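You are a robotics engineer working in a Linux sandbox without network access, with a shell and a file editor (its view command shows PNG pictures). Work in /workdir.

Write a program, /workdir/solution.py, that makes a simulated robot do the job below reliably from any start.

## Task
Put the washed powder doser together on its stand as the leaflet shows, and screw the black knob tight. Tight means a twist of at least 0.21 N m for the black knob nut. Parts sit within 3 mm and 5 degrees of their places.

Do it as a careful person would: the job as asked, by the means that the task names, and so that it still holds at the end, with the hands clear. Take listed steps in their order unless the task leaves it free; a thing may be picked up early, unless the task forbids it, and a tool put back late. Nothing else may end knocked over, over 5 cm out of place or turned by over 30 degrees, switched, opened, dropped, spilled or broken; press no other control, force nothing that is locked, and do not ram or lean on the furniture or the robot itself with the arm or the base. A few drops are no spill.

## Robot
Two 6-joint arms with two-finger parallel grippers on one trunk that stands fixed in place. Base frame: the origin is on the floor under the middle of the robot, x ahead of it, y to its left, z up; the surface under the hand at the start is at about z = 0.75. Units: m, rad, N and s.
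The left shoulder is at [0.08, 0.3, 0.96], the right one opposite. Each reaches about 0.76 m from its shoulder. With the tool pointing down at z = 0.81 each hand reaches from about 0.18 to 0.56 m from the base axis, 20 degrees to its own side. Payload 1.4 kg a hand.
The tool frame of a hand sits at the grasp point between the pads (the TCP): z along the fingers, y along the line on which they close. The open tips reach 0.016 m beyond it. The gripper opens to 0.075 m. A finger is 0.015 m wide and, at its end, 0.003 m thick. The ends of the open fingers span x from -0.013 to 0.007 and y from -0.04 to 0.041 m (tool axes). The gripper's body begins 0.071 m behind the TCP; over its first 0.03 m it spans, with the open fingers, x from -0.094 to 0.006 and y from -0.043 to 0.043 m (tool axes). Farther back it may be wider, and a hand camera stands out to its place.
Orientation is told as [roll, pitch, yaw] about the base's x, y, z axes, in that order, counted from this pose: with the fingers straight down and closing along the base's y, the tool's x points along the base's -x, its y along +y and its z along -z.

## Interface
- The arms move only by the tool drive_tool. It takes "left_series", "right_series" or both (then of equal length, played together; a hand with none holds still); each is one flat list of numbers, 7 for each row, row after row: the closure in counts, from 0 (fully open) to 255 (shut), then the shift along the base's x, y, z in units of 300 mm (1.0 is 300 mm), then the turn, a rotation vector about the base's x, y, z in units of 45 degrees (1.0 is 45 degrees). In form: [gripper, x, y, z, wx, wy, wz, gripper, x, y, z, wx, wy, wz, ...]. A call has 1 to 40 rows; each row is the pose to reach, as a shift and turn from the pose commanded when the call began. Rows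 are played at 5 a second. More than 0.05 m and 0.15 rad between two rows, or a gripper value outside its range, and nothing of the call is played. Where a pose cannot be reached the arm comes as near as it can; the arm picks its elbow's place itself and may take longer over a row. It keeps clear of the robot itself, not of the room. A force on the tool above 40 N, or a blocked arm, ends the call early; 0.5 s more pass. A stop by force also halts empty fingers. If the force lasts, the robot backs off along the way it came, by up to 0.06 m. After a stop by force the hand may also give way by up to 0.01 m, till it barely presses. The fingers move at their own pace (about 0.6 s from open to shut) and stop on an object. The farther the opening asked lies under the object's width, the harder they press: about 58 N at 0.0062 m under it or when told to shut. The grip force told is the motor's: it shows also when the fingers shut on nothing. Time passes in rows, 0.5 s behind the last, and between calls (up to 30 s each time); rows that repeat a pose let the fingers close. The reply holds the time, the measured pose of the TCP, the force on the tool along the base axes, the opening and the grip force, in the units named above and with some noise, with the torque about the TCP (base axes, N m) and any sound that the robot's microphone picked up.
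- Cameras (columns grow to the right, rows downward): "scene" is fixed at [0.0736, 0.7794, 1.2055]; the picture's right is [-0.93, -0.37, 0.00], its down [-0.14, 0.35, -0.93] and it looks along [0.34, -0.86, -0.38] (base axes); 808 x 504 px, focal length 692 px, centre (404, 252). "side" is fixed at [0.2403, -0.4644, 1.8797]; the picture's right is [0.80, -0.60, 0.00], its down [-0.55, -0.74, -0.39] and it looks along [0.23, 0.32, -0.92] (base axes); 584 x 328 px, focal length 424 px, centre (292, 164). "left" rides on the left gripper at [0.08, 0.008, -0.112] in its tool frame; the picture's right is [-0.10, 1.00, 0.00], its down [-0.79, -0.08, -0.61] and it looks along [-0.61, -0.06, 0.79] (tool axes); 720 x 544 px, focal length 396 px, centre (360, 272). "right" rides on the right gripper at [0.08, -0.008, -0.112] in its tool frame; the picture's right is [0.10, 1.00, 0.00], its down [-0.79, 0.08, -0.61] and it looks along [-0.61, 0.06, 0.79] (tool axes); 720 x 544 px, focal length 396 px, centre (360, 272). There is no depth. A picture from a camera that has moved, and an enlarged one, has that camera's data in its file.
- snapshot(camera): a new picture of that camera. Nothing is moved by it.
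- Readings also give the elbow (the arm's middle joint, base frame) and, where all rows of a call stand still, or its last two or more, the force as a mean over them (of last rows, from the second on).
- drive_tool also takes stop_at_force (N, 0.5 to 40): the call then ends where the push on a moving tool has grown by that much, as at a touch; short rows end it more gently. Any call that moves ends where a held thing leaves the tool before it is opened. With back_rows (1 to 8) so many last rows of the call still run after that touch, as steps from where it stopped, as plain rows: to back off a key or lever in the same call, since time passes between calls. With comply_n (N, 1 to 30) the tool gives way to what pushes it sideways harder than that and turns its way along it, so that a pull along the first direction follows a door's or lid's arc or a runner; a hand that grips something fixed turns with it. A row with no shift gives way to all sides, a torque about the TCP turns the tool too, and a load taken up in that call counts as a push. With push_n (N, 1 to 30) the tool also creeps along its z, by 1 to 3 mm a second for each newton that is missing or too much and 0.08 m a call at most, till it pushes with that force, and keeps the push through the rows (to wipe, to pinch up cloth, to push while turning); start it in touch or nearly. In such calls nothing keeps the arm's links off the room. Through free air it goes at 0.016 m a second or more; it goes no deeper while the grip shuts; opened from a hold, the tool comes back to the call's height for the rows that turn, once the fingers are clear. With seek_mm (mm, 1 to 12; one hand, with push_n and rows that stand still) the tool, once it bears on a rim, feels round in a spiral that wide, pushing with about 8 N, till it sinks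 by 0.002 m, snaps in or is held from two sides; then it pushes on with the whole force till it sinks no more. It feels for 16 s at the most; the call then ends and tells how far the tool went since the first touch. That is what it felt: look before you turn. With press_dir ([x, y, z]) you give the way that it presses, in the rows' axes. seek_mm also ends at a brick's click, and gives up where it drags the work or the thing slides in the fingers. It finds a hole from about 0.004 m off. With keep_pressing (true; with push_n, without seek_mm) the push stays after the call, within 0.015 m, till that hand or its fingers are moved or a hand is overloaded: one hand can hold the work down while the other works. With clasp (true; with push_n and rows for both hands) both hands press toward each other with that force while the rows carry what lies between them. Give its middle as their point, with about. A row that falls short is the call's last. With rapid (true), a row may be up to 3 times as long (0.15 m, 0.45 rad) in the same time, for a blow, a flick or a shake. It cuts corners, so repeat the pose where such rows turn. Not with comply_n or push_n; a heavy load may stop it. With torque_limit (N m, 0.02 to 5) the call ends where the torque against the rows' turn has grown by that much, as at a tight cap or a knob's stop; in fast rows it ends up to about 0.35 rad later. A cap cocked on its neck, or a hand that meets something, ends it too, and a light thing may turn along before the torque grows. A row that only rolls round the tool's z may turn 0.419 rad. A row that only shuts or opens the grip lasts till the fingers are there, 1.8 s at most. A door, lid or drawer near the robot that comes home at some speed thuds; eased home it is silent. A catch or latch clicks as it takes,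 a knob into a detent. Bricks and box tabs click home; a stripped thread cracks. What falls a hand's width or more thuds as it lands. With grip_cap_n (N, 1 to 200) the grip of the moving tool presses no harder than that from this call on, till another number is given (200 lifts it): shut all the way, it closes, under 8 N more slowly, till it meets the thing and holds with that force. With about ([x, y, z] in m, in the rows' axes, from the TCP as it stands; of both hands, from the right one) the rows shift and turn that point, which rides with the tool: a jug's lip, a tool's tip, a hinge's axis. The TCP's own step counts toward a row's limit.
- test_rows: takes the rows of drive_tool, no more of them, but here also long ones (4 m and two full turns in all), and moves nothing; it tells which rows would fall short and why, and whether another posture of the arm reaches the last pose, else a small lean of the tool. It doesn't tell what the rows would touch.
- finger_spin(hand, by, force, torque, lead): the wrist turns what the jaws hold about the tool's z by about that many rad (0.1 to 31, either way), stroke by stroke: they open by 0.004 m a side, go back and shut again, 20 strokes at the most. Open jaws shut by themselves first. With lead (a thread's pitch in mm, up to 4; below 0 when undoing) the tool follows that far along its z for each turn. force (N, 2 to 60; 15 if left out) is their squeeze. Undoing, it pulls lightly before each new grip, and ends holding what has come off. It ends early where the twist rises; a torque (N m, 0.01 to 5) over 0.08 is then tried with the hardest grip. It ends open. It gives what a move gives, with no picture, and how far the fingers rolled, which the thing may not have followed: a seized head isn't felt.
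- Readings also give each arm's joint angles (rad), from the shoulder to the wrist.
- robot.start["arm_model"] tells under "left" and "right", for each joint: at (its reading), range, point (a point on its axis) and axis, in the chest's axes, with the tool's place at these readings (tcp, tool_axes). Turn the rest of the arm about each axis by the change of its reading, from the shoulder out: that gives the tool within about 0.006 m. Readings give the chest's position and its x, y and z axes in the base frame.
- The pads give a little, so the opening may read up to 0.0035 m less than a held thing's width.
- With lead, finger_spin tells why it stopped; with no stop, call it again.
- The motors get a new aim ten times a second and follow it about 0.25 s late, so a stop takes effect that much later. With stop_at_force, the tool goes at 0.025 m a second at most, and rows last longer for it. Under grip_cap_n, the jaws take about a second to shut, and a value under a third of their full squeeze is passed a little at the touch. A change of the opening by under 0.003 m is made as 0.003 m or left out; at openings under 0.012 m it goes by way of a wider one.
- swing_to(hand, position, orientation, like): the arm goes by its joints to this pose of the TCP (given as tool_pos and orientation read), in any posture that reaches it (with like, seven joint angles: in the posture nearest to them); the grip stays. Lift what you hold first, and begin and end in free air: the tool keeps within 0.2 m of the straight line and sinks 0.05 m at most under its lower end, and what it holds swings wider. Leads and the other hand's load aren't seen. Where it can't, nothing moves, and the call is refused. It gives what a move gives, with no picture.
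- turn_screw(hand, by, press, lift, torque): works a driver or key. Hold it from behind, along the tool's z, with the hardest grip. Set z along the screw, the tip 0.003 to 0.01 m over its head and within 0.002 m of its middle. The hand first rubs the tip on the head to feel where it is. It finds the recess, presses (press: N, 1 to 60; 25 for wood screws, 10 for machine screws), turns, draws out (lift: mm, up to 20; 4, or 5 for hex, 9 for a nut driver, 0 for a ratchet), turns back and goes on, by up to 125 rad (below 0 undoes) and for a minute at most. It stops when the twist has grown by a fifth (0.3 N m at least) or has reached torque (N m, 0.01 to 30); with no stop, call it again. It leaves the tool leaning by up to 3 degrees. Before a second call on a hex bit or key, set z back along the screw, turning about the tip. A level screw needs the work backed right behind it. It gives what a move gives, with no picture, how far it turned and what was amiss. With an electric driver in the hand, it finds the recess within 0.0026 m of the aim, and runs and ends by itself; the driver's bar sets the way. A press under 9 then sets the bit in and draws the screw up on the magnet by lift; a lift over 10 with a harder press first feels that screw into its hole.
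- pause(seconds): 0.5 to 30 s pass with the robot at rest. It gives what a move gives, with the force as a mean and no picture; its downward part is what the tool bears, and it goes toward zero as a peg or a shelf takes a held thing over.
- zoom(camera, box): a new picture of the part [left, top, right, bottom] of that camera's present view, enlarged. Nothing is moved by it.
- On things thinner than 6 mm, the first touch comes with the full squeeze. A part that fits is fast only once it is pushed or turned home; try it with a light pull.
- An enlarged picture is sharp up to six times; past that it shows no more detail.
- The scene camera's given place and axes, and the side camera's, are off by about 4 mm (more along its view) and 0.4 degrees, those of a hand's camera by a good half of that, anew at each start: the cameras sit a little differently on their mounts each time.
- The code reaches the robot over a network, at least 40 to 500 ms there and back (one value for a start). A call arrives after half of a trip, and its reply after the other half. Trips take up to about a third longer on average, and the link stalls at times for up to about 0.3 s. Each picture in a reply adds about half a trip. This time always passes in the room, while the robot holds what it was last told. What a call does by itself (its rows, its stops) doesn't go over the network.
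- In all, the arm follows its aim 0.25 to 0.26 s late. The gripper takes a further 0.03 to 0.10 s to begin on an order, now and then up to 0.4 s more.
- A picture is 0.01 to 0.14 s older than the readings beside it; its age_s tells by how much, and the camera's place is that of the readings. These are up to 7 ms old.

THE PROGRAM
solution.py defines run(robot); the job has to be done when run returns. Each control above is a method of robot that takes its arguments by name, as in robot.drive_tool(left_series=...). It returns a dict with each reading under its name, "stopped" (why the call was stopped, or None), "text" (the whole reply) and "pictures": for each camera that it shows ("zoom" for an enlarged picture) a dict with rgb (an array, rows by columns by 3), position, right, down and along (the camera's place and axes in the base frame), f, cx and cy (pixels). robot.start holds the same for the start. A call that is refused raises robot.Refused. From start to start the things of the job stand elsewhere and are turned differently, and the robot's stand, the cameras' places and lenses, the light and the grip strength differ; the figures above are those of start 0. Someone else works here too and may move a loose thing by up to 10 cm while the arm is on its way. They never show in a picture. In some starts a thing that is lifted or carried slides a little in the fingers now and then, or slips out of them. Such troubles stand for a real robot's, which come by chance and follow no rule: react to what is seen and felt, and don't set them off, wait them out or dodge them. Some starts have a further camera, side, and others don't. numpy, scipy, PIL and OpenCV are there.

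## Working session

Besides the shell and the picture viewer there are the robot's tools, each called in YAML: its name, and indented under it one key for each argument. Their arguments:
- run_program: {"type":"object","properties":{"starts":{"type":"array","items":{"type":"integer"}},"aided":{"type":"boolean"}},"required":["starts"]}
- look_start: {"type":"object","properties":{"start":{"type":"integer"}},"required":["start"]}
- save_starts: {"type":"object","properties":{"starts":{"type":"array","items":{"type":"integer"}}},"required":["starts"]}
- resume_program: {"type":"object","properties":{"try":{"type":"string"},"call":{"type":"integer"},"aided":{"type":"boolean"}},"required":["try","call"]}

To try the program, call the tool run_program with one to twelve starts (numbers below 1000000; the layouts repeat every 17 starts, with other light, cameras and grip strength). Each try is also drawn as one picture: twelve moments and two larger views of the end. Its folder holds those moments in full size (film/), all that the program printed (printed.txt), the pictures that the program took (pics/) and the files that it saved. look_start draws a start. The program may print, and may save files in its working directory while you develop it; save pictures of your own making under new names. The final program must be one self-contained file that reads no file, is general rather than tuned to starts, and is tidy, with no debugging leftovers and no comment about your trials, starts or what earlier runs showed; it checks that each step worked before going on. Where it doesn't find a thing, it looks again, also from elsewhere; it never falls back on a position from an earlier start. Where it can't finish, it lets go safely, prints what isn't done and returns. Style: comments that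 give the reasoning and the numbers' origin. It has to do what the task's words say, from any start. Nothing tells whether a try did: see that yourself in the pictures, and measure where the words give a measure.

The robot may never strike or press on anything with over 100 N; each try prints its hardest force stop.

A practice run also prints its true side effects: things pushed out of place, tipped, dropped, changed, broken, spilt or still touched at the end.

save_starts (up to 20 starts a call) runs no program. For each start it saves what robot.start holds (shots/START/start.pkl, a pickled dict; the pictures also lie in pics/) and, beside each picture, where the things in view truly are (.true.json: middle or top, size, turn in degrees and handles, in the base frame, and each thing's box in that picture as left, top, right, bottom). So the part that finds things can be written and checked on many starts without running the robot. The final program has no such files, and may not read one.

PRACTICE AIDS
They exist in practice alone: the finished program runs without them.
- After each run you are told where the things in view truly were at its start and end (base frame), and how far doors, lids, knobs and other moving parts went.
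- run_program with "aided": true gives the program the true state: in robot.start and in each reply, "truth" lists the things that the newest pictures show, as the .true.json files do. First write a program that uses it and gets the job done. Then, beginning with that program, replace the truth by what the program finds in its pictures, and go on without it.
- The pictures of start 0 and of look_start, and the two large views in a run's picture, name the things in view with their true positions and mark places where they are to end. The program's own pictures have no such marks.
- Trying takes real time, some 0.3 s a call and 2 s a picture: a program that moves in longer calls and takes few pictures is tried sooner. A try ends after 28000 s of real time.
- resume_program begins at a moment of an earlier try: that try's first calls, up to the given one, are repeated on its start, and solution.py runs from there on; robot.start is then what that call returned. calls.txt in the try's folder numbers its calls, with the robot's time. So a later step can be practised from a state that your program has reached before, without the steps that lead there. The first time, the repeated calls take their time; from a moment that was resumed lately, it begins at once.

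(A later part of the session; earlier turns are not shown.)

```bash
cd /workdir && cat src/4_workplace.py
```

```text
# ------------------------------------------------------------------------------------ workplace

ROOMY = 30 * MM  # gaps beyond this aren't told apart
GOOD_FIT = 0.6   # share of edge points found; a true match has about 0.8, a chance one 0.4
SURE_LIKENESS = 0.55
# Points on the left half of the table whose views between them show all of that half.  The first
# two show most of it.
SPOTS = [(0.43, 0.14), (0.45, 0.44), (0.36, 0.3), (0.6, 0.3), (0.6, 0.05), (0.58, 0.58), (0.38, 0.6), (0.36, 0.02)]


def gap(points, bodies, table=True):
    """Least distance of the points from these bodies and from the table."""
    least = min(ROOMY, points[:, 2].min() - TABLE) if table else ROOMY
    for body in bodies:
        near = points[np.linalg.norm(points - body.middle, axis=1) < body.shape.extent + ROOMY]
        if len(near):
            least = min(least, body.shape.clearance(apply(inverse(body.T), near)).min())
    return least


def gap_between(balls, others):
    """The gap between the arms, less the margin at which the robot would stop them by itself."""
    distances = np.linalg.norm(balls[0][:, None] - others[0], axis=2)
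    return (distances - balls[1][:, None] - others[1]).min() - 15 * MM


def viewpoint(arm, point, azimuth, elevation, distance):
    """A tool pose whose camera has the point 17 degrees off the tool's z, clear of the fingers."""
    R = tool_axes(azimuth, 73 * DEG - elevation)
    eye = point - distance * (heading(azimuth) * np.cos(elevation) - UP * np.sin(elevation))
    return pose(eye - R @ arm.mount[:3, 3], R)


class Workplace:
    """Both arms and all that is known of the table: the stand, the loose parts, the fitted ones."""

    def __init__(self, robot):
        self.arms = [Arm(robot, "left"), Arm(robot, "right")]
        self.stand, self.backdrop = None, None
        self.loose, self.fitted = [], []
        self.lost = None  # a part that has gone astray, in its last known pose
        self.sightings = []  # (arm, its angles, its camera's pose in the stand's frame, covariance)

    def other(self, arm):
        return self.arms[arm is self.arms[0]]

    def built(self):
        return [self.stand, *self.fitted] if self.stand else []

    def obstacles(self, but=None):
        return [body for body in (*self.built(), self.backdrop, *self.loose) if body and body is not but]

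    def scene(self):
        """All that can hide something in a picture."""
        return self.built() + self.loose

    def hands(self):
        return [Body(hand_shape(round(arm.opening, 3)), Frame(arm.pose)) for arm in self.arms]

    def seats(self, kind):
        """Parts of this kind as they are yet to end up.  Cups and top plate go with the wheel."""
        wheel = next((body for body in self.fitted if body.kind is WHEEL), None)
        if kind is CUP:  # from the rear to the front, so that no cup is in the hand's way
            seats = [Body(kind.shape, wheel.frame, pose(np.r_[hole, 0] * MM + kind.seat - WHEEL.seat), kind)
                     for hole in CUP_HOLES]
            seats = [seat for seat in seats if all(np.linalg.norm(seat.middle - b.middle) > 0.02 for b in self.fitted)]
            return sorted(seats, key=lambda seat: -np.linalg.norm(seat.middle - self.arms[1].pivots[0]))
        if kind is YELLOW:
            return [Body(kind.shape, wheel.frame, pose(kind.seat - WHEEL.seat), kind)]
        return [Body(kind.shape, Frame(self.stand.T @ pose(kind.seat)), kind=kind)]

    def lose(self, part, what):
        """Note that a part isn't where it was thought to be.  Returns the Trouble to raise."""
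        self.loose, self.fitted = ([body for body in bodies if body is not part] for bodies in (self.loose, self.fitted))
        self.lost = part
        return Trouble("the %s %s" % (part.kind.name, what))

    # Getting about

    def room(self, arm, q, opening):
        """The least gap that the hand and its load leave to anything at these angles."""
        T = arm.pose_at(q)
        points = apply(T, hand_points(round(opening, 3)))
        if arm.load:
            points = np.vstack([points, apply(T @ arm.grasp, arm.load.shape.points)])
        other = self.other(arm)
        return min(gap(points, self.obstacles()), gap_between(arm.balls(q), other.balls(other.q)))

    def rise(self, arm, q, height, back):
        """Angles along a straight lift of the tool to this height, drawn back at least so far."""
        T = arm.pose_at(q)
        for back in np.arange(back, 0.16, 0.02):
            way = UP * max(height - T[2, 3], 0) - back * heading(arm.bearing(T[:3, 3]))
            path = [q]
            for fraction in eased(2 + int(np.linalg.norm(way) / 0.022)):
                if path[-1] is not None:
                    path.append(arm.angles(shifted(T, fraction * way), path[-1], slack=0.045))
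            if path[-1] is not None and arm.leeway(path[-1]) > 0:
                return path
        return [q]

    def ways(self, arm, goal):
        """Paths of angles to the goal: the direct one, then higher and higher ones."""
        yield arm.between(arm.q, goal)
        for height, back in itertools.product(TABLE + np.array([0.1, 0.18, 0.24, 0.3]), (0, 0.06)):
            up, down = self.rise(arm, arm.q, height, back), self.rise(arm, goal, height, back)[::-1]
            for first, last in ((up, [goal]), ([arm.q], down), (up, down)):
                yield first[1:] + arm.between(first[-1], last[0]) + last[1:]
        yield up[1:] + arm.between(up[-1], self.parked(arm)) + arm.between(self.parked(arm), down[0]) + down[1:]

    def route(self, arm, goal):
        """The first of the ways to the goal that keeps 15 mm clear, or else 7 mm; or None."""
        at_ends = min(self.room(arm, q, arm.opening) for q in (arm.q, goal))
        for need in (min(15 * MM, at_ends - 2 * MM), min(7 * MM, at_ends - 4 * MM)):
            for path in self.ways(arm, goal):
                middle = len(path) // 2
                if all(self.room(arm, q, arm.opening) > need for q in path[middle:] + path[:middle]):
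                    return path
        return None

    def travel(self, arm, goal):
        """Go to these angles through free air; the other arm makes room if it has to."""
        if goal is None:
            raise Trouble("a pose is out of reach")
        other = self.other(arm)
        for make_room in (False, True):
            if make_room and not other.load:
                self.clear(other)
            path = self.route(arm, goal) if gap_between(arm.balls(goal), other.balls(other.q)) > 10 * MM else None
            if path is not None and (not path or arm.follow(path) != SHORT):
                return
        raise Trouble("there is no free way for the %s hand" % arm.name)

    def clear(self, arm):
        """Take an arm out of the way."""
        if np.abs(arm.q - self.parked(arm)).max() > 0.1:
            arm.follow(self.route(arm, self.parked(arm)) or [arm.q])

    def parked(self, arm):
        """Angles that have the hand high up on its own side."""
        return arm.angles(pose([0.33, arm.side * 0.38, 1.02], tool_axes(arm.side * 10 * DEG, 30 * DEG)))

    # Seeing

    def look(self, arm, at=None, width=None):
        """A view from a hand's camera; enlarged, if a point and a width (m) to show are given."""
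        box = None
        if at is not None:
            lens, at = arm.lens, apply(inverse(arm.pose @ arm.mount), at)
            half = lens.size / 2 * min(1, lens.scale(at) * width / lens.size[0])
            middle = np.clip(lens.project(at), half, lens.size - half)
            box = [int(x) for x in (*(middle - half), *(middle + half))]
        return View(arm.picture(box), Frame(arm.pose @ arm.mount), arm, self.hands())

    def face(self, arm, point, azimuth=0.0, elevation=60, distance=0.37):
        """Turn a hand's camera on a point, from lower down where the arm can't reach so high."""
        for lower in range(0, elevation - 12, 3):
            q = arm.angles(viewpoint(arm, point, azimuth, (elevation - lower) * DEG, distance + lower * 4 * MM))
            if q is not None and gap(apply(arm.pose_at(q), hand_points(FULLY_OPEN)), self.obstacles()) > 20 * MM:
                self.travel(arm, q)
                if arm.opening < FULLY_OPEN - 2 * MM:
                    arm.open(FULLY_OPEN)
                return True
        return False

    def find_fingers(self, arm, views):
        """Correct the camera's place on the hand by where the open fingers show in its pictures."""
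        views = [copy.copy(view) for view in views]
        for view in views:
            view.frame, view.hands = Frame(arm.given_mount), []
        fingers = Body(finger_outline(arm.opening), Frame(np.eye(4)))
        slide(views, fingers, (), grid(*[(8 * MM, MM)] * 3), 0.7 * MM)
        fingers.frame.expect(fingers.T, spread(3 * MM, 3 * MM, 1e-4, 1e-4))
        share, _ = fit(views, [fingers], reaches=(4, 3, 2, 2))[fingers]
        note("fingers", arm.name, fingers.T[:3, 3] * 1000, share)  #dev
        if share > 0.35:
            arm.mount = shifted(arm.given_mount, -fingers.T[:3, 3])

    def sight(self, view):
        """Keep where a view that was fitted to the stand had its camera."""
        self.sightings.append((view.arm, view.q, inverse(self.stand.T) @ view.frame.T, view.frame.posterior))

    def calibrate(self, with_stand=False):
        """Find the joints' offsets that explain all sightings, and at first the stand's place too.

        The joints' zeros are off by about 0.03 rad and have 0.002 rad of play; the cameras are
        turned on their mounts by about 0.3 degrees.  The stand is level and of known height.
        """
        doubt = np.r_[np.tile(np.r_[[0.03] * 6, [0.7 * MM] * 3, [0.3 * DEG] * 3], 2), [1 if with_stand else 1e-9] * 3]
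        for _ in range(4 if with_stand else 1):
            normal = np.diag(doubt ** -2)
            pull = -normal @ np.concatenate([x for arm in self.arms for x in (arm.offsets, arm.flange)] + [np.zeros(3)])
            for arm, q, seen, covariance in self.sightings:
                tool, seen = arm.pose_at(q), self.stand.T @ seen
                eye, R, first = seen[:3, 3], tool[:3, :3], 12 * self.arms.index(arm)
                J = np.zeros((6, 27))
                J[:, first:first + 6] = joints = arm.jacobian(q + arm.offsets, eye)
                J[:3, first + 6:first + 9] = R
                J[:, first + 9:first + 12] = np.c_[cross(R.T, eye - tool[:3, 3]), R.T].T
                J[:2, 24:26] = -np.eye(2)
                J[:, 26] = -np.r_[cross(UP, eye - self.stand.T[:3, 3]), UP]
                weight = np.linalg.inv(2 * covariance + 0.002 ** 2 * joints @ joints.T
                                       + spread(0.4 * MM, 0.4 * MM, 0.001, 0.001))
                miss = step_between(tool @ arm.mount, seen)
                weight /= 1 + (miss @ weight @ miss / 30) * (not with_stand)  # a wrong fit counts little
                normal += J.T @ weight @ J
                pull += J.T @ weight @ miss
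            step = np.linalg.solve(normal, pull)
            for arm, change in zip(self.arms, step[:24].reshape(2, 12)):
                arm.offsets, arm.flange = arm.offsets + change[:6], arm.flange + change[6:]
            self.stand.frame.T = nudged(self.stand.T, np.r_[step[24:26], 0, 0, 0, step[26]])

    def sight_stand(self, view):
        """Find the stand in a view from an arm that isn't calibrated yet."""
        T = find_stand(view)
        note("find_stand", view.arm.name, None if T is None else show(T))  #dev
        if T is None:
            return False
        if not self.stand:
            self.stand = Body(STAND, Frame(upright([*T[:2, 3], TABLE + STAND_HEIGHT], yaw_of(T))))
            self.backdrop = Body(BACKDROP, self.stand.frame)
        view.frame.expect(self.stand.T @ inverse(T) @ view.frame.T, spread(0.01, 0.01, 2 * DEG, 2 * DEG))
        view.hands = [Body(hand_shape(FULLY_OPEN), Frame(view.frame.T @ inverse(view.arm.mount)))]
        fit([view], [self.stand], reaches=(3, 2))
        self.sight(view)
        self.calibrate(with_stand=True)
        return True

    def survey(self):
        """Look the table over with both hands: calibrate the arms and find the loose parts."""
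        views = []
        for arm in self.arms:  # straight up first: what lies below is not known yet
            arm.move(shifted(arm.pose, [-0.04, 0, 0.09]), pace=0.03)
            self.travel(arm, self.parked(arm))
        for arm in self.arms:
            own = []
            for azimuth, tilt in ((35, 25), (55, 25), (15, 25), (35, 42)):
                T = pose([0.38, arm.side * 0.16, 1.02], tool_axes(-arm.side * azimuth * DEG, tilt * DEG))
                self.travel(arm, arm.angles(T))
                own.append(self.look(arm))
                if self.sight_stand(own[-1]):
                    break
            else:
                raise Impasse("the stand was not found")
            # Unlike postures tell the joints' offsets apart.
            middle = apply(self.stand.T, [0, 0, 0.01])
            for turned, elevation, distance in ((25, 28, 0.3), (-20, 30, 0.27), (0, 50, 0.33)):
                if self.face(arm, middle, arm.bearing(middle) + arm.side * turned * DEG, elevation, distance):
                    own.append(self.look(arm))
                    self.sight_stand(own[-1])
            for x, y in SPOTS[:2]:
                if self.face(arm, np.array([x, arm.side * y, TABLE])):
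                    own.append(self.look(arm))
            self.find_fingers(arm, own)
            views += own
        self.calibrate(with_stand=True)
        note("stand", show(self.stand.T), [(a.offsets * 1000, a.flange * 1000) for a in self.arms])  #dev
        for view in views:
            tool = view.arm.pose_at(view.q)
            view.frame, view.hands = Frame(tool @ view.arm.mount), [Body(hand_shape(FULLY_OPEN), Frame(tool))]
        self.take_stock(views)

    def missing(self):
        """The kinds of the parts whose place isn't known."""
        wanted = list(ORDER)
        for body in self.fitted + self.loose + [arm.load for arm in self.arms if arm.load]:
            wanted.remove(body.kind)
        return wanted

    def is_free(self, place, radius):
        """Whether a round thing of this radius could stand here without meeting a known one."""
        return gap(np.array([place + UP * 5 * MM, place + UP * 15 * MM]), [self.stand, *self.loose], table=False) \
            > min(radius - 4 * MM, ROOMY - MM)

    def table_places(self, view, step):
        """A grid over the table from its edge to the leaflet, as far as this view can make out a part."""
        places = grid((0.32, step), (0.78, step), 0) + [0.48, 0, TABLE]
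        places = places[np.linalg.norm(places - view.eye, axis=1) < 0.6]
        behind = apply(inverse(self.stand.T), places)[:, 1]
        return places[(behind > -0.32) & (behind < 0.15)]

    def clearances(self, points):
        """Each point's distance from the nearest known thing."""
        return np.min([body.shape.clearance(apply(inverse(body.T), points)) for body in self.scene()], axis=0)

    def take_stock(self, views):
        """Look for the missing parts in these views, the large ones first, since their hubs and
        holes could pass for small ones.  Every view that shows a place votes on what is there."""
        for kind in sorted(set(self.missing()), key=lambda kind: -kind.shape.extent):
            found = []
            for view in views:
                for place in ring_places(view, kind, self.scene(), self.table_places(view, 2 * MM)):
                    if self.is_free(place, kind.girth) and all(np.linalg.norm(place - b.T[:3, 3]) > 8 * MM for b in found):
                        body, share, _ = match_part([view], kind, upright(place), self.scene(), 3 * MM, any_yaw=True)
                        if share > GOOD_FIT + 0.05:
                            found.append(body)
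            for votes, body in sorted((self.vote(views, body) for body in found), key=lambda vote: -vote[0]):
                note("vote", kind.name, show(body.T), votes)  #dev
                if votes > 15 and kind in self.missing() and self.is_free(body.T[:3, 3], kind.girth):
                    self.loose.append(body)

    def vote(self, views, body):
        """By how many edge points a part's fits beat a bare pass, and the best of those fits."""
        votes = []
        for view in views:
            if len(visible_edges(view, body, self.scene())[0]) > 40:
                again, share, count = match_part([view], body.kind, body.T, self.scene(), 4 * MM, any_yaw=view.shows(view.project(body.middle), 60))
                votes.append((count * (share - GOOD_FIT), again))
        return sum(vote for vote, _ in votes), max(votes, key=lambda vote: vote[0], default=(0, body))[1]

    def best_fit(self, views, kind, guesses):
        """Fit a part from each of these guesses.  Returns the best fit's likeness, and that fit.

        The likeness counts only edges of the right direction, and hidden edges count against it.
        """
        def refined(T):
            body, share, _ = match_part(views, kind, T, self.scene(), 3 * MM, any_yaw=True)
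            return matches(views, [body], None, np.zeros((1, 3)), 0.5 * MM, most=400)[0] * (share > 0), body

        fits = [refined(T) for _, T in guesses]
        fits += [refined(body.T) for _, body in sorted(fits, key=lambda result: -result[0])[:2]]
        best = max(fits, key=lambda result: result[0], default=(0, None))
        if fits: note("best_fit", kind.name, best[0], best[1].middle * 1000, show(best[1].T), fit(views, [best[1]], self.scene(), (2,))[best[1]], np.array([f[0] for f in fits]) * 100)  #dev
        if fits: overlay(views, [best[1]], self.scene(), "adopt")  #dev
        return best

    def search_table(self, kind, view):
        """Fits of a part that may have toppled; an enlarged picture tells its poses apart."""
        step = kind.shape.extent / 10
        places = self.table_places(view, step)
        places = places[view.shows(view.project(places))]
        places = places[self.clearances(places + UP * 10 * MM) > 10 * MM]
        trials = lying_trials(kind, places, 12 * DEG)
        guesses = likely_poses([bare_table(view, self.obstacles())], kind, trials, step / 2)
        middles = np.array([apply(T, kind.shape.middle) for _, T in guesses])
        for k in peaks(middles, np.array([score for score, _ in guesses]), kind.shape.extent, 2, 0.22):
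            note("candidate", middles[k] * 1000, guesses[k][0])  #dev
            close = self.look(view.arm, middles[k], 0.16 + 3 * kind.shape.extent)
            places = grid((4 * step, step / 2), (4 * step, step / 2), 0) + [*middles[k][:2], TABLE]
            trials = lying_trials(kind, places, 5 * DEG)
            yield self.best_fit([close], kind, likely_poses([close], kind, trials, step / 3)[:8])

    def search_stand(self, lost):
        """Fits, by both cameras, of a part that may have dropped at its seat or anywhere on the stand."""
        kind, middle, views = lost.kind, apply(self.stand.T, [0, 0, 0.025]), []
        for arm in self.arms:
            if self.face(arm, middle, arm.bearing(middle), 40, 0.33):
                views.append(self.look(arm, middle, 0.32))
                register(views[-1], self.built(), self.scene())
        over_seat = grid((9 * MM, 3 * MM), (9 * MM, 3 * MM), (kind.entry / 2 + 6 * MM, 3 * MM)) + UP * kind.entry / 2
        over_seat = np.vstack([seat.middle + over_seat for seat in self.seats(kind)])
        over_stand = apply(self.stand.T, grid((0.11, 4 * MM), (0.08, 4 * MM), (0.044, 4 * MM)) + UP * 0.054)
        clear = self.clearances(over_stand)
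        over_stand = over_stand[(clear < 0.7 * kind.shape.extent) & ((clear > 7 * MM) | (kind.girth > 0.05))]
        for places in (over_seat, over_stand):
            trials = leaning_trials(kind, places, yaw_of(lost.T))
            yield self.best_fit(views, kind, likely_poses(views, kind, trials, 2 * MM)[:10])

    def search(self, kind):
        """Look over the table, from where a part was lost outward, till no part is missing.

        Only a part of this kind has to be found; the others are wanted so as to keep clear of them.
        A middling fit of a toppled part is taken only once it has been seen alike from two places.
        """
        lost, stand = self.lost, self.stand.T[:3, 3]
        spots = [np.array([x, side * y, TABLE]) for x, y in SPOTS[2:] + SPOTS[:2] for side in (-1, 1)]
        if lost:
            spots = sorted([*spots, np.r_[lost.middle[:2], TABLE], stand], key=lambda spot: np.linalg.norm(
                (spot - lost.middle)[:2]) - (0.11 if spot is stand and lost.middle[2] > stand[2] - 0.02 else 0))
        views, earlier = [], []
        for spot in spots:
            arm, fits = self.arms[int(spot[1] < 0)], []
            if not self.missing():
                break
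            if spot is stand:
                fits = self.search_stand(lost)
            elif self.face(arm, spot, arm.bearing(spot) / 2):
                views.append(self.look(arm))
                if lost and len(kind.rests):
                    fits = self.search_table(kind, views[-1])
            for likeness, body in fits if kind in self.missing() else []:
                if likeness > SURE_LIKENESS:
                    note("FOUND", kind.name, show(body.T), body.middle * 1000, likeness)  #dev
                    self.loose.append(body)
                    break
            if spot is not stand:
                self.take_stock(views[-2:])
        self.lost = None
        if not any(part.kind is kind for part in self.loose):
            raise Impasse("the %s was not found" % kind.name)
```

```bash
cd /workdir && cat src/5_handling.py
```

```text
# ------------------------------------------------------------------------------------- handling

GRIP_FORCE = 30       # N; mild enough for the thin hopper; the solid parts get half as much again
HARDEST_GRIP = 200    # N; this lifts the robot's cap on the grip
FINGER_ROOM = 7 * MM  # between an open finger and the part
PAD_GIVE = 1.5 * MM   # the opening reads this much under a held part's width

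# How to move a part: by which arm and grip, the tool's pose in the part's frame, and its pose to be.
Plan = collections.namedtuple("Plan", "cost arm grip hold goal")


def holding(grip, tilt):
    """The tool's pose, in a part's frame, that grips it across one of its rounds."""
    R = tool_axes(0, tilt)
    if abs(tilt) > 70 * DEG:  # from its side or from below: the pads' ends just past the round's middle
        return pose(UP * grip[1:].mean() - R @ [0, 0, 11 * MM], R)
    way = np.clip(tilt / (15 * DEG), -1, 1)  # from above: the fingers' lowest corners astride its axis
    return pose([-way * MM, 0, grip[1]] - R @ [(1 + 6 * way) * MM, 0, 16 * MM], R)


def backed(T, fraction=1.0):
    """On the way by which the hand comes to a part and leaves it: from behind and above."""
    return shifted(T, fraction * (UP * 25 * MM - T[:3, 2] * 35 * MM))


def opening_for(width):
    return round(min(FULLY_OPEN, width + 2 * FINGER_ROOM), 3)


class Handler(Workplace):
    """Takes parts up and puts them down."""

    def __init__(self, robot):
        super().__init__(robot)
        self.tried = []  # the tool's poses in this step's earlier tries; the next try is to differ

    # Planning

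    def lift(self, kind, T):
        """How far a part at this pose has to go up before it can be carried sideways."""
        if T[2, 3] < TABLE + STAND_HEIGHT / 2:
            return 35 * MM
        return max(20 * MM, self.stand.T[2, 3] + kind.seat[2] + kind.entry + 24 * MM - T[2, 3])

    def effort(self, arm, T, opening, lift, obstacles):
        """How awkward it is to hold a part with the tool at T and to lift it; infinite if it can't be done."""
        if T[2, 2] > -0.35 or abs(T[2, 1]) > 0.5:  # the fingers point down and close about level
            return np.inf
        twisted = np.linalg.norm(turn_vector(T[:3, :3] @ tool_axes(arm.bearing(T[:3, 3]), 30 * DEG).T))
        if twisted > 115 * DEG:
            return np.inf
        q, leeway = None, 1.0
        for at in (shifted(T, UP * lift), T, backed(T)):
            q = arm.angles(at, q)
            if q is None:
                return np.inf
            leeway = min(leeway, arm.leeway(q))
        # The fingertips come close to what lies under them by design, so they are let off 6 mm.
        points = hand_points(opening)
        clear = min(gap(apply(at, points) + np.outer(points[:, 2] > 0, UP * 6 * MM), obstacles)
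                    for at in (T, backed(T, 0.5), backed(T)))
        if clear < 3 * MM or arm.meets_trunk(q) or arm.meets_trunk(arm.angles(T, q)):
            return np.inf
        failures = sum(np.linalg.norm(step_between(T, old) * [1, 1, 1, 0.1, 0.1, 0.1]) < 0.025 for old in self.tried)
        return (max(0, 12 * MM - clear) / (4 * MM)) ** 2 + (max(0, 0.35 - leeway) / 0.2) ** 2 \
            + 1.2 * twisted + 3 * abs(T[2, 1]) + 0.5 * failures

    def plans(self, part, start, goals):
        """For each goal that allows it, the best way to take a part there from the pose start.

        The grasp is the same at both ends, but for a turn about the part's axis that makes no
        difference to the part.  Far from the shoulder the tool has to be tilted, so it is tilted
        at the other end too; a toppled part is stood up by a change of tilt.
        """
        kind, obstacles = part.kind, self.obstacles(but=part)
        azimuths = np.arange(0, 360, 6 if kind.period else 10) * DEG
        spins = np.array([spin(azimuth) for azimuth in azimuths])
        turned = azimuths - azimuths[:, None]
        barred = np.where(np.abs(wrapped(turned, kind.period)) < DEG, 0, np.inf) if kind.period else 0

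        def efforts(T, arm, grip, tilt):
            opening, lift = opening_for(2 * grip[0]), self.lift(kind, T)
            costs = np.array([self.effort(arm, tool, opening, lift, obstacles)
                              for tool in T @ spins @ holding(grip, tilt)])
            if kind is KNOB and T[2, 3] > TABLE + STAND_HEIGHT:  # from the right, which leaves room for its first turn
                costs += 2.5 * np.abs(wrapped(yaw_of(T) + azimuths - arm.bearing(T[:3, 3]) - 60 * DEG))
            return costs

        taking = {}
        for goal in goals:
            found = []
            for key, (arm, grip, tilt) in enumerate(itertools.product(
                    self.arms, kind.grips, np.arange(-175, 181, 5) * DEG)):
                if key in taking and np.isinf(taking[key]).all():
                    continue
                putting = efforts(goal, arm, grip, tilt)
                if np.isinf(putting).all():
                    continue
                if key not in taking:
                    taking[key] = efforts(start, arm, grip, tilt)
                costs = taking[key][:, None] + putting + barred
                take, put = np.unravel_index(costs.argmin(), costs.shape)
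                if np.isfinite(costs[take, put]):
                    found.append(Plan(costs[take, put], arm, grip, spins[take] @ holding(grip, tilt),
                                      goal @ spin(turned[take, put])))
            if found:
                yield min(found, key=lambda plan: plan.cost)

    def free_places(self, part):
        """Places beside and before the stand with room for a part and a hand, the handiest first."""
        places = apply(self.stand.T, grid((0.36, 0.033), (0.1, 0.033), 0) + [0.03, -0.1, -STAND_HEIGHT])
        radius = max(np.linalg.norm(part.shape.points[:, :2], axis=1).max(), part.shape.height / 2)
        disc = np.vstack([Shape.ring(0, 0, 10 * MM, r)[0][::20] for r in (radius / 2, radius)])
        return [place for place in places[np.argsort(np.linalg.norm(places - [0.43, 0, TABLE], axis=1))]
                if gap(place + disc, self.obstacles(but=part), table=False) > 22 * MM
                and STAND.clearance(apply(inverse(self.stand.T), place + disc + UP * 70 * MM)).min() > 22 * MM]

    # Taking up

    def recheck(self, arm, part, reach):
        """Look at a part again from close by and note where it is now."""
        view = self.look(arm)
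        scene = [body for body in self.scene() if body is not part]
        seen, share, count = match_part([view], part.kind, part.T, scene, reach)
        note("recheck", part.kind.name, show(seen.T), "was", show(part.T), share, count)  #dev
        overlay([view], [seen], scene, "recheck")  #dev
        if share < GOOD_FIT:
            self.withdraw(arm)
            raise self.lose(part, "is no longer where it was seen")
        part.frame.T = seen.T

    def pick(self, part, plan):
        arm, width = plan.arm, 2 * plan.grip[0]
        note("PLAN", part.kind.name, plan.cost, arm.name, plan.grip * 1000, "tilt", np.arccos(-plan.hold[2, 2]) / DEG, "from", show(part.T), "to", show(plan.goal))  #dev

        def target(back=0.0):
            return backed(part.T @ plan.hold, back)

        self.tried += [target(), plan.goal @ plan.hold]
        arm.open(opening_for(width))
        self.travel(arm, arm.angles(target(1), slack=0.045))
        self.recheck(arm, part, 12 * MM)
        onward = target()[:3, 3] - target(1)[:3, 3]
        onward /= np.linalg.norm(onward)
        aside = max(0.8 * MM, (arm.opening - width) / 4)  # the hopper leaves 1.5 mm a side
        for _ in range(4):
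            arm.arrive(target(0.6), onward, within=aside, tries=1)
            self.recheck(arm, part, 5 * MM)
            if abs(step_between(arm.pose, target(0.6))[:3] @ arm.pose[:3, 1]) < aside:
                break
        arm.move(target(), touching=True)
        for retries in (2, 1, 0):
            self.recheck(arm, part, 5 * MM)
            miss = step_between(arm.pose, target())[:3]
            note("grasp miss", miss * 1000)  #dev
            if np.linalg.norm(miss[:2]) < 2.5 * MM and abs(miss[2]) < 1.8 * MM or not retries:
                break
            arm.arrive(target(), onward, tries=1)
        if np.linalg.norm(miss) > 5 * MM:
            self.withdraw(arm)
            raise Trouble("the %s hand can't get round the %s" % (arm.name, part.kind.name))
        self.grasp(arm, part, width, GRIP_FORCE * (1 if part.kind in (HOPPER, KNOB) else 1.5))
        self.loose.remove(part)
        arm.load, arm.grasp, arm.width = part, inverse(arm.pose) @ part.T, arm.opening
        arm.grasp[1, 3] -= apply(arm.grasp, UP * plan.grip[1:].mean())[1]  # the fingers have centred it
        self.take_up(arm)

    def grasp(self, arm, part, width, force):
        arm.shut(force)
        if abs(arm.opening + PAD_GIVE - width) > 3.5 * MM:
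            arm.open(opening_for(width))
            self.withdraw(arm)
            raise self.lose(part, "was not between the fingers")

    def take_up(self, arm):
        """Lift the held part straight up, clear of what it stood on or in."""
        for share in (1, 0.8, 0.6):
            path = arm.straight(shifted(arm.pose, UP * share * self.lift(arm.load.kind, arm.pose @ arm.grasp)))
            if path:
                arm.follow(path)
                break
        self.check_grip(arm)

    def check_grip(self, arm):
        """Raise Trouble if the part has left the fingers.  They may also just have got a narrower round."""
        if arm.opening < arm.width - 3 * MM:
            arm.play([arm.command] * 3)  # till they have shut
        if arm.opening < 12 * MM:
            part = arm.load
            part.frame.T = arm.pose @ arm.grasp
            arm.open(opening_for(arm.width))
            self.withdraw(arm)
            raise self.lose(part, "slipped out of the fingers")
        arm.width = arm.opening

    # Putting down

    def let_go(self, arm, opening):
        arm.relax()
        arm.open(opening)
        self.withdraw(arm)

    def withdraw(self, arm):
        """Take the open hand off a part, the way it came or, at the end of its reach, any other."""
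        T = arm.pose
        for away in (backed(T), shifted(T, UP * 35 * MM), shifted(T, -T[:3, 2] * 40 * MM), backed(T, 0.5)):
            path = arm.straight(away, pace=0.008)
            if path:
                return arm.follow(path)

    def set_down(self, arm, goal):
        """Put the held part on the table in this pose."""
        part, T = arm.load, goal @ inverse(arm.grasp)
        self.travel(arm, arm.angles(shifted(T, UP * 30 * MM), slack=0.045))
        self.check_grip(arm)
        arm.move(shifted(T, -UP * 6 * MM), pace=0.006, touching=True)  # the table's height is good to 5 mm
        self.let_go(arm, opening_for(arm.width + PAD_GIVE))
        part.frame.T = goal
        self.loose.append(part)

    def put_away(self, arm):
        """Stand the held part on any free place of the table."""
        self.take_up(arm)
        for place in self.free_places(arm.load):
            goals = [arm.load.kind.resting(place, yaw=yaw) for yaw in np.arange(0, 360, 15) * DEG]
            costs = [self.effort(arm, goal @ inverse(arm.grasp), opening_for(arm.width), 30 * MM, self.obstacles())
                     for goal in goals]
            if min(costs) < np.inf:
                return self.set_down(arm, goals[np.argmin(costs)])
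        raise Impasse("there is no place to put the %s down" % arm.load.kind.name)

    def detour(self, part, seat):
        """A plan that brings a part, which can't go to its seat in one grasp, a step nearer to that.

        That is to stand it where it can go on from; or else to lay it where it can be stood up.
        """
        kind, places = part.kind, self.free_places(part)
        places = [places[k] for k in peaks(np.array(places), -np.arange(len(places)) / 1e3, 0.08, 12, -1)]

        def standing(where):
            return [kind.resting(place, 0, yaw) for place in where for yaw in np.arange(0, kind.period or DEG, 30 * DEG)]

        for plan in self.plans(part, part.T, standing(places)):
            if lean_of(part.T) > 45 * DEG or any(self.plans(part, plan.goal, [seat.T])):
                return plan
        lying = [kind.resting(place, lean, yaw) for lean in kind.rests[:1] for place in places
                 for yaw in np.arange(0, 360, 45) * DEG]
        for plan in self.plans(part, part.T, lying):
            if any(self.plans(part, plan.goal, standing([np.r_[apply(plan.goal, kind.shape.middle)[:2], TABLE]]))):
                return plan
        raise Impasse("no hand can bring the %s to the stand" % kind.name)
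```

```bash
cd /workdir && cat src/6_job.py
```

```text
# ------------------------------------------------------------------------------------------ job

TIGHT = 0.21  # N m, as the task asks
TWIST_ERROR = 0.04  # the scatter of the torque's reading while the knob runs free
MOST_TRIES = 14  # for one step; standing a toppled part up takes up to five


def misfit(part, seat):
    """How far sideways a part is from fitting on what holds it at its seat."""
    turned = wrapped(yaw_of(part.T) - yaw_of(seat.T), part.kind.period) if part.kind.period else 0
    return np.linalg.norm((part.T - seat.T)[:2, 3]) + 0.5 * part.kind.key * abs(turned)


def sits(part, seat):
    """Whether a part is within the task's 3 mm and 5 degrees of its seat, with a margin for the cameras."""
    miss, turned = (part.T - seat.T)[:3, 3], wrapped(yaw_of(part.T) - yaw_of(seat.T), part.kind.period or 1e-9)
    if part.kind is KNOB and miss[2] < 0:  # it may be some way down its thread
        miss[2] = min(0, miss[2] + THREAD)
    return np.linalg.norm(miss) < 2.2 * MM and lean_of(part.T) < 3 * DEG and abs(turned) < 3.5 * DEG


class Job(Handler):

    def __init__(self, robot):
        super().__init__(robot)
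        self.tight = False

    # Watching a part at the stand

    def attend(self, watcher, part):
        """Bring the free hand's camera to where it sees the held part across the other's view."""
        worker = self.other(watcher)
        part.frame.T = worker.pose @ worker.grasp
        points, hiders = apply(part.T, part.shape.points[::3]), self.scene() + self.hands()
        hiders.pop(len(self.scene()) + self.arms.index(watcher))
        point, best = part.T[:3, 3] - UP * 0.015, (0, None)
        for turned, elevation, distance in itertools.product((-45, -30, -15, 0, 15), (22, 32), (0.28, 0.34, 0.42)):
            azimuth = watcher.bearing(point) + watcher.side * turned * DEG
            T = viewpoint(watcher, point, azimuth, elevation * DEG, distance)
            q = watcher.angles(T)
            if q is not None and self.room(watcher, q, FULLY_OPEN) > 25 * MM:
                across = abs(heading(azimuth) @ worker.pose[:3, 1])
                merit = unhidden(points, apply(T, watcher.mount[:3, 3]), hiders).mean() * (0.3 + across) \
                    * (1 + elevation / 100 - distance) * (1.1 if np.abs(q - watcher.q).max() < 0.25 else 1)
                best = max(best, (merit, q), key=lambda choice: choice[0])
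        if best[1] is None:
            raise Trouble("there is no place from which to watch the stand")
        if watcher.opening < FULLY_OPEN - 2 * MM:
            watcher.open(FULLY_OPEN)
        self.travel(watcher, best[1])

    def measure(self, part, arms, doubt, otherwise=()):
        """Fit a part at the stand, with the cameras, to the stand and to what is on it already.

        doubt is the covariance of its present pose; if it isn't there, it is looked for round the
        poses in otherwise.  Returns the share of its edges found.
        """
        middle = (apply(self.stand.T, [0, 0, 0.015]) + part.middle) / 2
        views = [self.look(arm) if arm.load else self.look(arm, middle, 0.27) for arm in arms]
        built, scene = [body for body in self.built() if body is not part], self.scene() + [part]
        for view in views:
            register(view, built, scene)
        for wheel in built:
            if wheel.kind is WHEEL:  # nothing keeps it from turning
                wheel.frame.expect(wheel.T, spread(1e-6, 1e-6, 1e-6, 1 * DEG))
        expected = part.T  #dev

        def settle():
            slide(views, part, scene, grid(*[(2 * sd, MM) for sd in np.sqrt(np.diag(doubt))[:3]]), 0.7 * MM)
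            part.frame.expect(part.T, doubt)
            return fit(views, [part, *built], scene, reaches=(5, 4, 3, 2, 2, 2))

        shares = settle()
        if shares[part][0] < GOOD_FIT + 0.1 and otherwise:
            first, found = shares, part.T
            slide(views, part, scene, grid(*[(14 * MM, 2 * MM)] * 3), 1.5 * MM, otherwise)
            shares = settle()
            note("wide", first[part][0], shares[part][0], show(part.T))  #dev
            if shares[part][0] < first[part][0]:
                shares, part.frame.T = first, found
        for body in [part, *built]:
            body.frame.covariance = None
        note("measure", part.kind.name, show(inverse(self.stand.T) @ part.T), "sd", np.sqrt(np.diag(part.frame.posterior)) * 1000,  #dev
             "moved", step_between(expected, part.T) * 1000, [(round(float(s), 2), int(n)) for s, n in shares.values()], [step_between(v.frame.prior, v.frame.T) * 1000 for v in views])  #dev
        overlay(views, [part, *built], scene, "measure")  #dev
        for view in views:
            if shares[self.stand][0] > GOOD_FIT and not view.arm.touching:  # a push bends the arm
                self.sight(view)
        return shares[part][0]

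    def watch(self, arm):
        """Find by both cameras where the held part is, and so how it sits in the fingers.

        Between two flat pads it can slide, swivel about the line on which they close, and roll
        about its own axis.
        """
        self.check_grip(arm)
        part, pads = arm.load, pose([0, 0, 10 * MM])
        part.frame.T = arm.pose @ arm.grasp
        rolls = np.arange(-12, 13, 4) * DEG if part.kind.period else [0]
        swivelled = [arm.pose @ pads @ pose(R=turn([0, angle, 0])) @ inverse(pads) @ arm.grasp @ spin(roll)
                     for angle in np.arange(-35, 36, 5) * DEG for roll in rolls]
        doubt = spread(3 * MM, 3 * MM, 3 * DEG, 3 * DEG if part.kind.period else 1e-4)
        if self.measure(part, self.arms, doubt, swivelled) < GOOD_FIT - 0.1:
            raise Trouble("the %s can't be made out in the fingers" % part.kind.name)
        arm.grasp = inverse(arm.pose) @ part.T

    # Putting a part on

    def put_on(self, arm, seat):
        """Line the held part up over its seat and let it down."""
        part, kind = arm.load, arm.load.kind

        def above(height):
            return shifted(seat.T, UP * (kind.entry + height)) @ inverse(arm.grasp)

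        self.travel(arm, arm.angles(above(22 * MM), slack=0.03))
        self.check_grip(arm)
        self.attend(self.other(arm), part)
        arm.arrive(above(8 * MM), within=2 * MM, tries=2)
        for attempt in range(12):
            self.watch(arm)
            note("lined up?", step_between(part.T, seat.T) * 1000, "aside", misfit(part, seat) * 1000)  #dev
            # The chamfers take up about 1.5 mm; the longer it takes, the more is left to the wiggle.
            if misfit(part, seat) < (1.2 + 0.12 * attempt) * MM and lean_of(part.T) < (1.2 + 0.15 * attempt) * DEG:
                if self.lower(arm, seat) and (kind is not KNOB or self.start_thread(arm, seat)):
                    return
                arm.move(shifted(arm.pose, UP * max((above(8 * MM) - arm.pose)[2, 3], 0)))
                self.watch(arm)
            if misfit(part, seat) > 6 * MM or lean_of(part.T) > 4 * DEG:  # it has shifted in the fingers
                if any(arm.angles(above(up), arm.q, slack=0.03) is None for up in (-kind.entry, 15 * MM)) or gap(
                        apply(above(8 * MM - kind.entry), hand_points(round(arm.opening, 3))), self.obstacles()) < 0:
                    raise Trouble("the %s sits too crooked in the fingers" % kind.name)
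                arm.move(shifted(arm.pose, UP * 10 * MM))
                arm.move(above(15 * MM))
            arm.arrive(above(5 * MM), tries=2)
        raise Trouble("the %s would not go in" % kind.name)

    def lower(self, arm, seat):
        """Let the held part down onto its seat.  Returns whether it is seen to have got there.

        On a rim a hard push would only swivel it in the fingers.  Once it is seen to have entered,
        it may take 6 N to overcome the friction of the fit.
        """
        part, kind = arm.load, arm.load.kind
        # The fingertips may land on the stand before the part does; it slides the rest.
        floor = max(0, 2 * MM - gap(apply(seat.T @ inverse(arm.grasp), hand_points(round(arm.opening, 3))), self.built()))

        def height():
            return (arm.pose @ arm.grasp - seat.T)[2, 3]

        def slides(wanted):
            arm.move(shifted(arm.pose, UP * (wanted - height())), pace=0.005, touching=True)
            self.check_grip(arm)
            stalled_at = height()
            note("lowered", wanted * 1000, height() * 1000, "floor", floor * 1000)  #dev
            if stalled_at > max(wanted + 2.5 * MM, floor + 1.5 * MM):
                arm.wiggle(2.5)
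                self.check_grip(arm)
                note("wiggled", 2.5, stalled_at * 1000, height() * 1000)  #dev
            return wanted > 0 and height() < max(wanted + 2.5 * MM, stalled_at - 3 * MM)

        for push in (0, 4, 6, 6):
            if push:
                arm.wiggle(push)
                note("wiggled", push, height() * 1000)  #dev
            if push or slides(kind.entry - 5.5 * MM):
                while slides(height() - 12 * MM if height() > 17 * MM else -3 * MM):
                    pass
            self.watch(arm)
            lean = lean_of(part.T)
            note("entered?", height() * 1000, misfit(part, seat) * 1000, lean / DEG)  #dev
            if height() + kind.key * lean > kind.entry - MM or misfit(part, seat) > 2 * MM or lean > 4 * DEG:
                return False
            if height() < floor + 1.5 * MM:
                return True
        return False

    def swing(self, arm, axis, T, angle, touching):
        """Carry the tool from the pose T counterclockwise round the vertical through a point."""
        path = [arm.q]
        for turned in np.linspace(0, angle, 2 + int(abs(angle) / 0.13))[1:]:
            path.append(arm.angles(upright(axis, turned) @ pose(-axis) @ T, path[-1], slack=0.045))
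            if path[-1] is None:
                raise Trouble("the %s hand can't turn so far" % arm.name)
        arm.follow(path[1:], touching)

    def true_up(self, arm):
        """Turn the wheel, by itself or by the top plate, till one of its holes is right over the spout."""
        for _ in range(3):
            error = wrapped(yaw_of(self.stand.T) - yaw_of(arm.load.T), WHEEL.period)
            note("true up", error / DEG)  #dev
            if abs(error) < 2 * DEG:
                return
            self.swing(arm, self.stand.T[:3, 3], arm.pose, error, touching=True)
            self.watch(arm)

    # The knob

    def sweep(self, arm, tilt):
        """The longest clockwise run of azimuths in which the open hand can be at the knob."""
        top, grip = apply(self.stand.T, KNOB.seat), KNOB.grips[0]
        obstacles = [body for body in self.obstacles() if body.kind is not KNOB]
        points = hand_points(opening_for(2 * grip[0]))

        def possible(azimuth):
            high, low = (upright(top + UP * up, azimuth) @ holding(grip, tilt) for up in (5 * MM, -THREAD))
            return arm.angles(high, slack=-0.08) is not None \
                and gap(apply(low, points) + np.outer(points[:, 2] > 0, UP * 4 * MM), obstacles) > 7 * MM

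        azimuths = arm.bearing(top) + np.arange(80, -81, -4) * DEG
        return max((list(run) for ok, run in itertools.groupby(azimuths, possible) if ok), key=len, default=[])

    def start_thread(self, arm, seat):
        """Give the held knob its first turn, pressing lightly.  Returns whether it sits square."""
        self.clear(self.other(arm))
        T = arm.pose
        azimuth, tilt = np.arctan2(T[1, 2], T[0, 2]), np.arccos(-T[2, 2])
        angle = min([azimuth, *self.sweep(arm, tilt)]) - azimuth
        self.swing(arm, seat.T[:3, 3], shifted(T, -UP * 3 * MM), angle, touching=True)
        self.check_grip(arm)
        knob = Body(KNOB.shape, Frame(seat.T), kind=KNOB)
        share = self.measure(knob, [arm], spread(0.7 * MM, 3 * MM, 2 * DEG, 1e-4))
        if share > GOOD_FIT and knob.T[2, 3] < seat.T[2, 3] + 1.5 * MM and lean_of(knob.T) < 3 * DEG:
            return True
        self.swing(arm, seat.T[:3, 3], arm.pose, -angle, touching=True)  # in case the thread has caught
        arm.move(shifted(T, UP * 15 * MM))
        self.attend(self.other(arm), arm.load)
        return False

    def tighten(self):
        """Screw the knob down, stroke by stroke.

        Out there the fingers can't point straight down, so the wrist can't spin the knob;
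        instead the tilted hand swings round the post, lets go, and swings back.
        """
        knob, grip = self.fitted[-1], KNOB.grips[0]
        post, opening = apply(self.stand.T, KNOB.seat - UP * THREAD), opening_for(2 * grip[0])
        arm, tilt, azimuths = max(((arm, tilt, self.sweep(arm, tilt)) for arm in self.arms
                                   for tilt in np.arange(40, 66, 5) * DEG), key=lambda way: min(len(way[2]), 26))
        if len(azimuths) < 6:
            raise Impasse("no hand has room to turn the knob")
        stroke = min(azimuths[0] - azimuths[-1], 85 * DEG)
        first = (azimuths[0] + azimuths[-1] + stroke) / 2
        advance, left = LEAD * stroke / (2 * np.pi), knob.T[2, 3] - post[2]
        frictions, twists = [0.05], [0.0]  # the joints' own friction reads as about 0.05 N m
        note("TIGHTEN", arm.name, tilt / DEG, first / DEG, stroke / DEG)  #dev

        def at(turned, lower=0.0):
            return upright(post + UP * (max(left, 0) - lower), first - turned) @ holding(grip, tilt)

        self.clear(self.other(arm))
        arm.open(opening)
        self.travel(arm, arm.angles(backed(at(stroke / 2), 0.7), slack=0.045))
        arm.move(at(stroke / 2))
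        self.swing(arm, post, at(stroke / 2), stroke / 2, touching=False)
        for count in range(int(2 * THREAD / advance)):
            knob.frame.T = upright(post + UP * left)
            if count % 5 == 0 or left < 3 * advance:
                if self.measure(knob, [arm], spread(0.2 * MM, 2 * MM, 0.5 * DEG, 1e-4)) > GOOD_FIT:
                    note("LEFT", left * 1000, (knob.T[2, 3] - post[2]) * 1000)  #dev
                    left = knob.T[2, 3] - post[2]
            # While the knob runs free the grip is light, so that it would slip before it strips.
            # Then the twist is read every few degrees; it grows by 0.015 to 0.03 N m a degree.
            free = left > advance + 0.25 * MM
            self.grasp(arm, knob, 2 * grip[0], GRIP_FORCE if free else HARDEST_GRIP)
            width, turned = arm.opening, 0.0
            while turned < stroke - DEG:
                step = min(stroke - turned, stroke if free else (8 if max(twists) < 0.15 else 5) * DEG)
                self.swing(arm, post, at(turned, 1.5 * MM), -step, touching=True)
                turned += step
                if arm.opening < width - 2.5 * MM:
                    self.let_go(arm, opening)
                    raise Trouble("the fingers slide off the knob")
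                if left < 1.5 * MM:
                    twists.append(arm.torque[2] - np.median(frictions))
                # Weak fingers ride over the knob's ribs before one reading leaves no doubt; then several do.
                if max(twists) > TIGHT + 3.5 * TWIST_ERROR or np.sum(np.array(twists) > TIGHT + TWIST_ERROR) > 4:
                    note("TIGHT", np.array(twists) * 100, np.median(frictions))  #dev
                    self.tight = True
                    return self.let_go(arm, opening)
            if free:
                frictions.append(arm.torque[2])
            left = max(left - advance, 0)
            arm.open(opening)
            self.swing(arm, post, at(stroke), stroke, touching=False)
        self.withdraw(arm)
        raise Impasse("the knob turns without coming tight")

    # The whole job

    def accept(self, part, seat):
        """Count a part as fitted.  The wheel's turn is its own; the others' poses are their seats'."""
        if part.kind is WHEEL:
            seat = Body(WHEEL.shape, Frame(upright(seat.T[:3, 3], yaw_of(part.T))), kind=WHEEL)
        self.fitted.append(seat)
        self.tried = []
        self.calibrate()

    def assemble(self, kind):
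        """Put one part in its place and see that it is there, or at least bring it a step nearer."""
        parts, seats = [part for part in self.loose if part.kind is kind], self.seats(kind)
        for part, seat in itertools.product(parts, seats):
            if sits(part, seat):  # it has dropped into place
                self.loose.remove(part)
                return self.accept(part, seat)
        # One that has come to lie on the stand is in the way of the others.
        parts, seat = [part for part in parts if part.T[2, 3] > TABLE + STAND_HEIGHT / 2] or parts, seats[0]
        options = [(plan, part) for part in parts for plan in self.plans(part, part.T, [seat.T])]
        if not options:
            plan = self.detour(parts[0], seat)
            self.pick(parts[0], plan)
            return self.set_down(plan.arm, plan.goal)
        plan, part = min(options, key=lambda option: option[0].cost)
        seat.offset = inverse(seat.frame.T) @ plan.goal
        self.pick(part, plan)
        self.put_on(plan.arm, seat)
        if kind in (WHEEL, YELLOW):
            self.true_up(plan.arm)
        self.let_go(plan.arm, opening_for(plan.arm.width + PAD_GIVE))
        if kind is not KNOB:  # that is looked at again and again while it is screwed down
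            share = self.measure(part, self.arms, spread(2.5 * MM, 3 * MM, 2 * DEG, 3 * DEG if kind.period else 1e-4))
            note("SEATED", kind.name, step_between(seat.T, part.T) * 1000, share)  #dev
            if share < GOOD_FIT - 0.1 or not sits(part, seat):
                raise self.lose(part, "is not seated")
        self.accept(part, seat)

    def go_on(self):
        """Do the next thing that the state of the job calls for."""
        for arm in self.arms:
            if arm.load:  # it wouldn't go on; it is taken afresh
                return self.put_away(arm)
        if len(self.fitted) == len(ORDER):
            return self.tighten()
        kind = ORDER[len(self.fitted)]
        if self.lost or not any(part.kind is kind for part in self.loose):
            self.search(kind)
        self.assemble(kind)

    def work(self):
        tries, why = collections.Counter(), "it was moved about to no avail"
        while not self.tight:
            step = len(self.fitted)
            tries[step] += 1
            if tries[step] > MOST_TRIES:
                raise Impasse(why)
            try:
                self.go_on()
            except Trouble as trouble:
                why = str(trouble)
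                note("TROUBLE", trouble)  #dev
            if len(self.fitted) > step: save(self, str(len(self.fitted)))  #dev

    def leave(self):
        """Put down what is still held and take both hands out of the way."""
        for arm in self.arms:
            if arm.load:
                with contextlib.suppress(Trouble, Impasse):
                    self.put_away(arm)
        for arm in self.arms:
            if self.stand and not arm.load:
                self.clear(arm)


def run(robot):
    job = Job(robot)
    try:
        job.survey()
        job.search(ORDER[0])
        job.work()
    except (Trouble, Impasse, robot.Refused) as reason:
        undone = ["put on the " + kind.name for kind in ORDER[len(job.fitted):]] + ["tighten the knob"]
        print("Stopped: %s. Not done: %s." % (reason, ", ".join(undone)))
    with contextlib.suppress(robot.Refused):
        job.leave()
```

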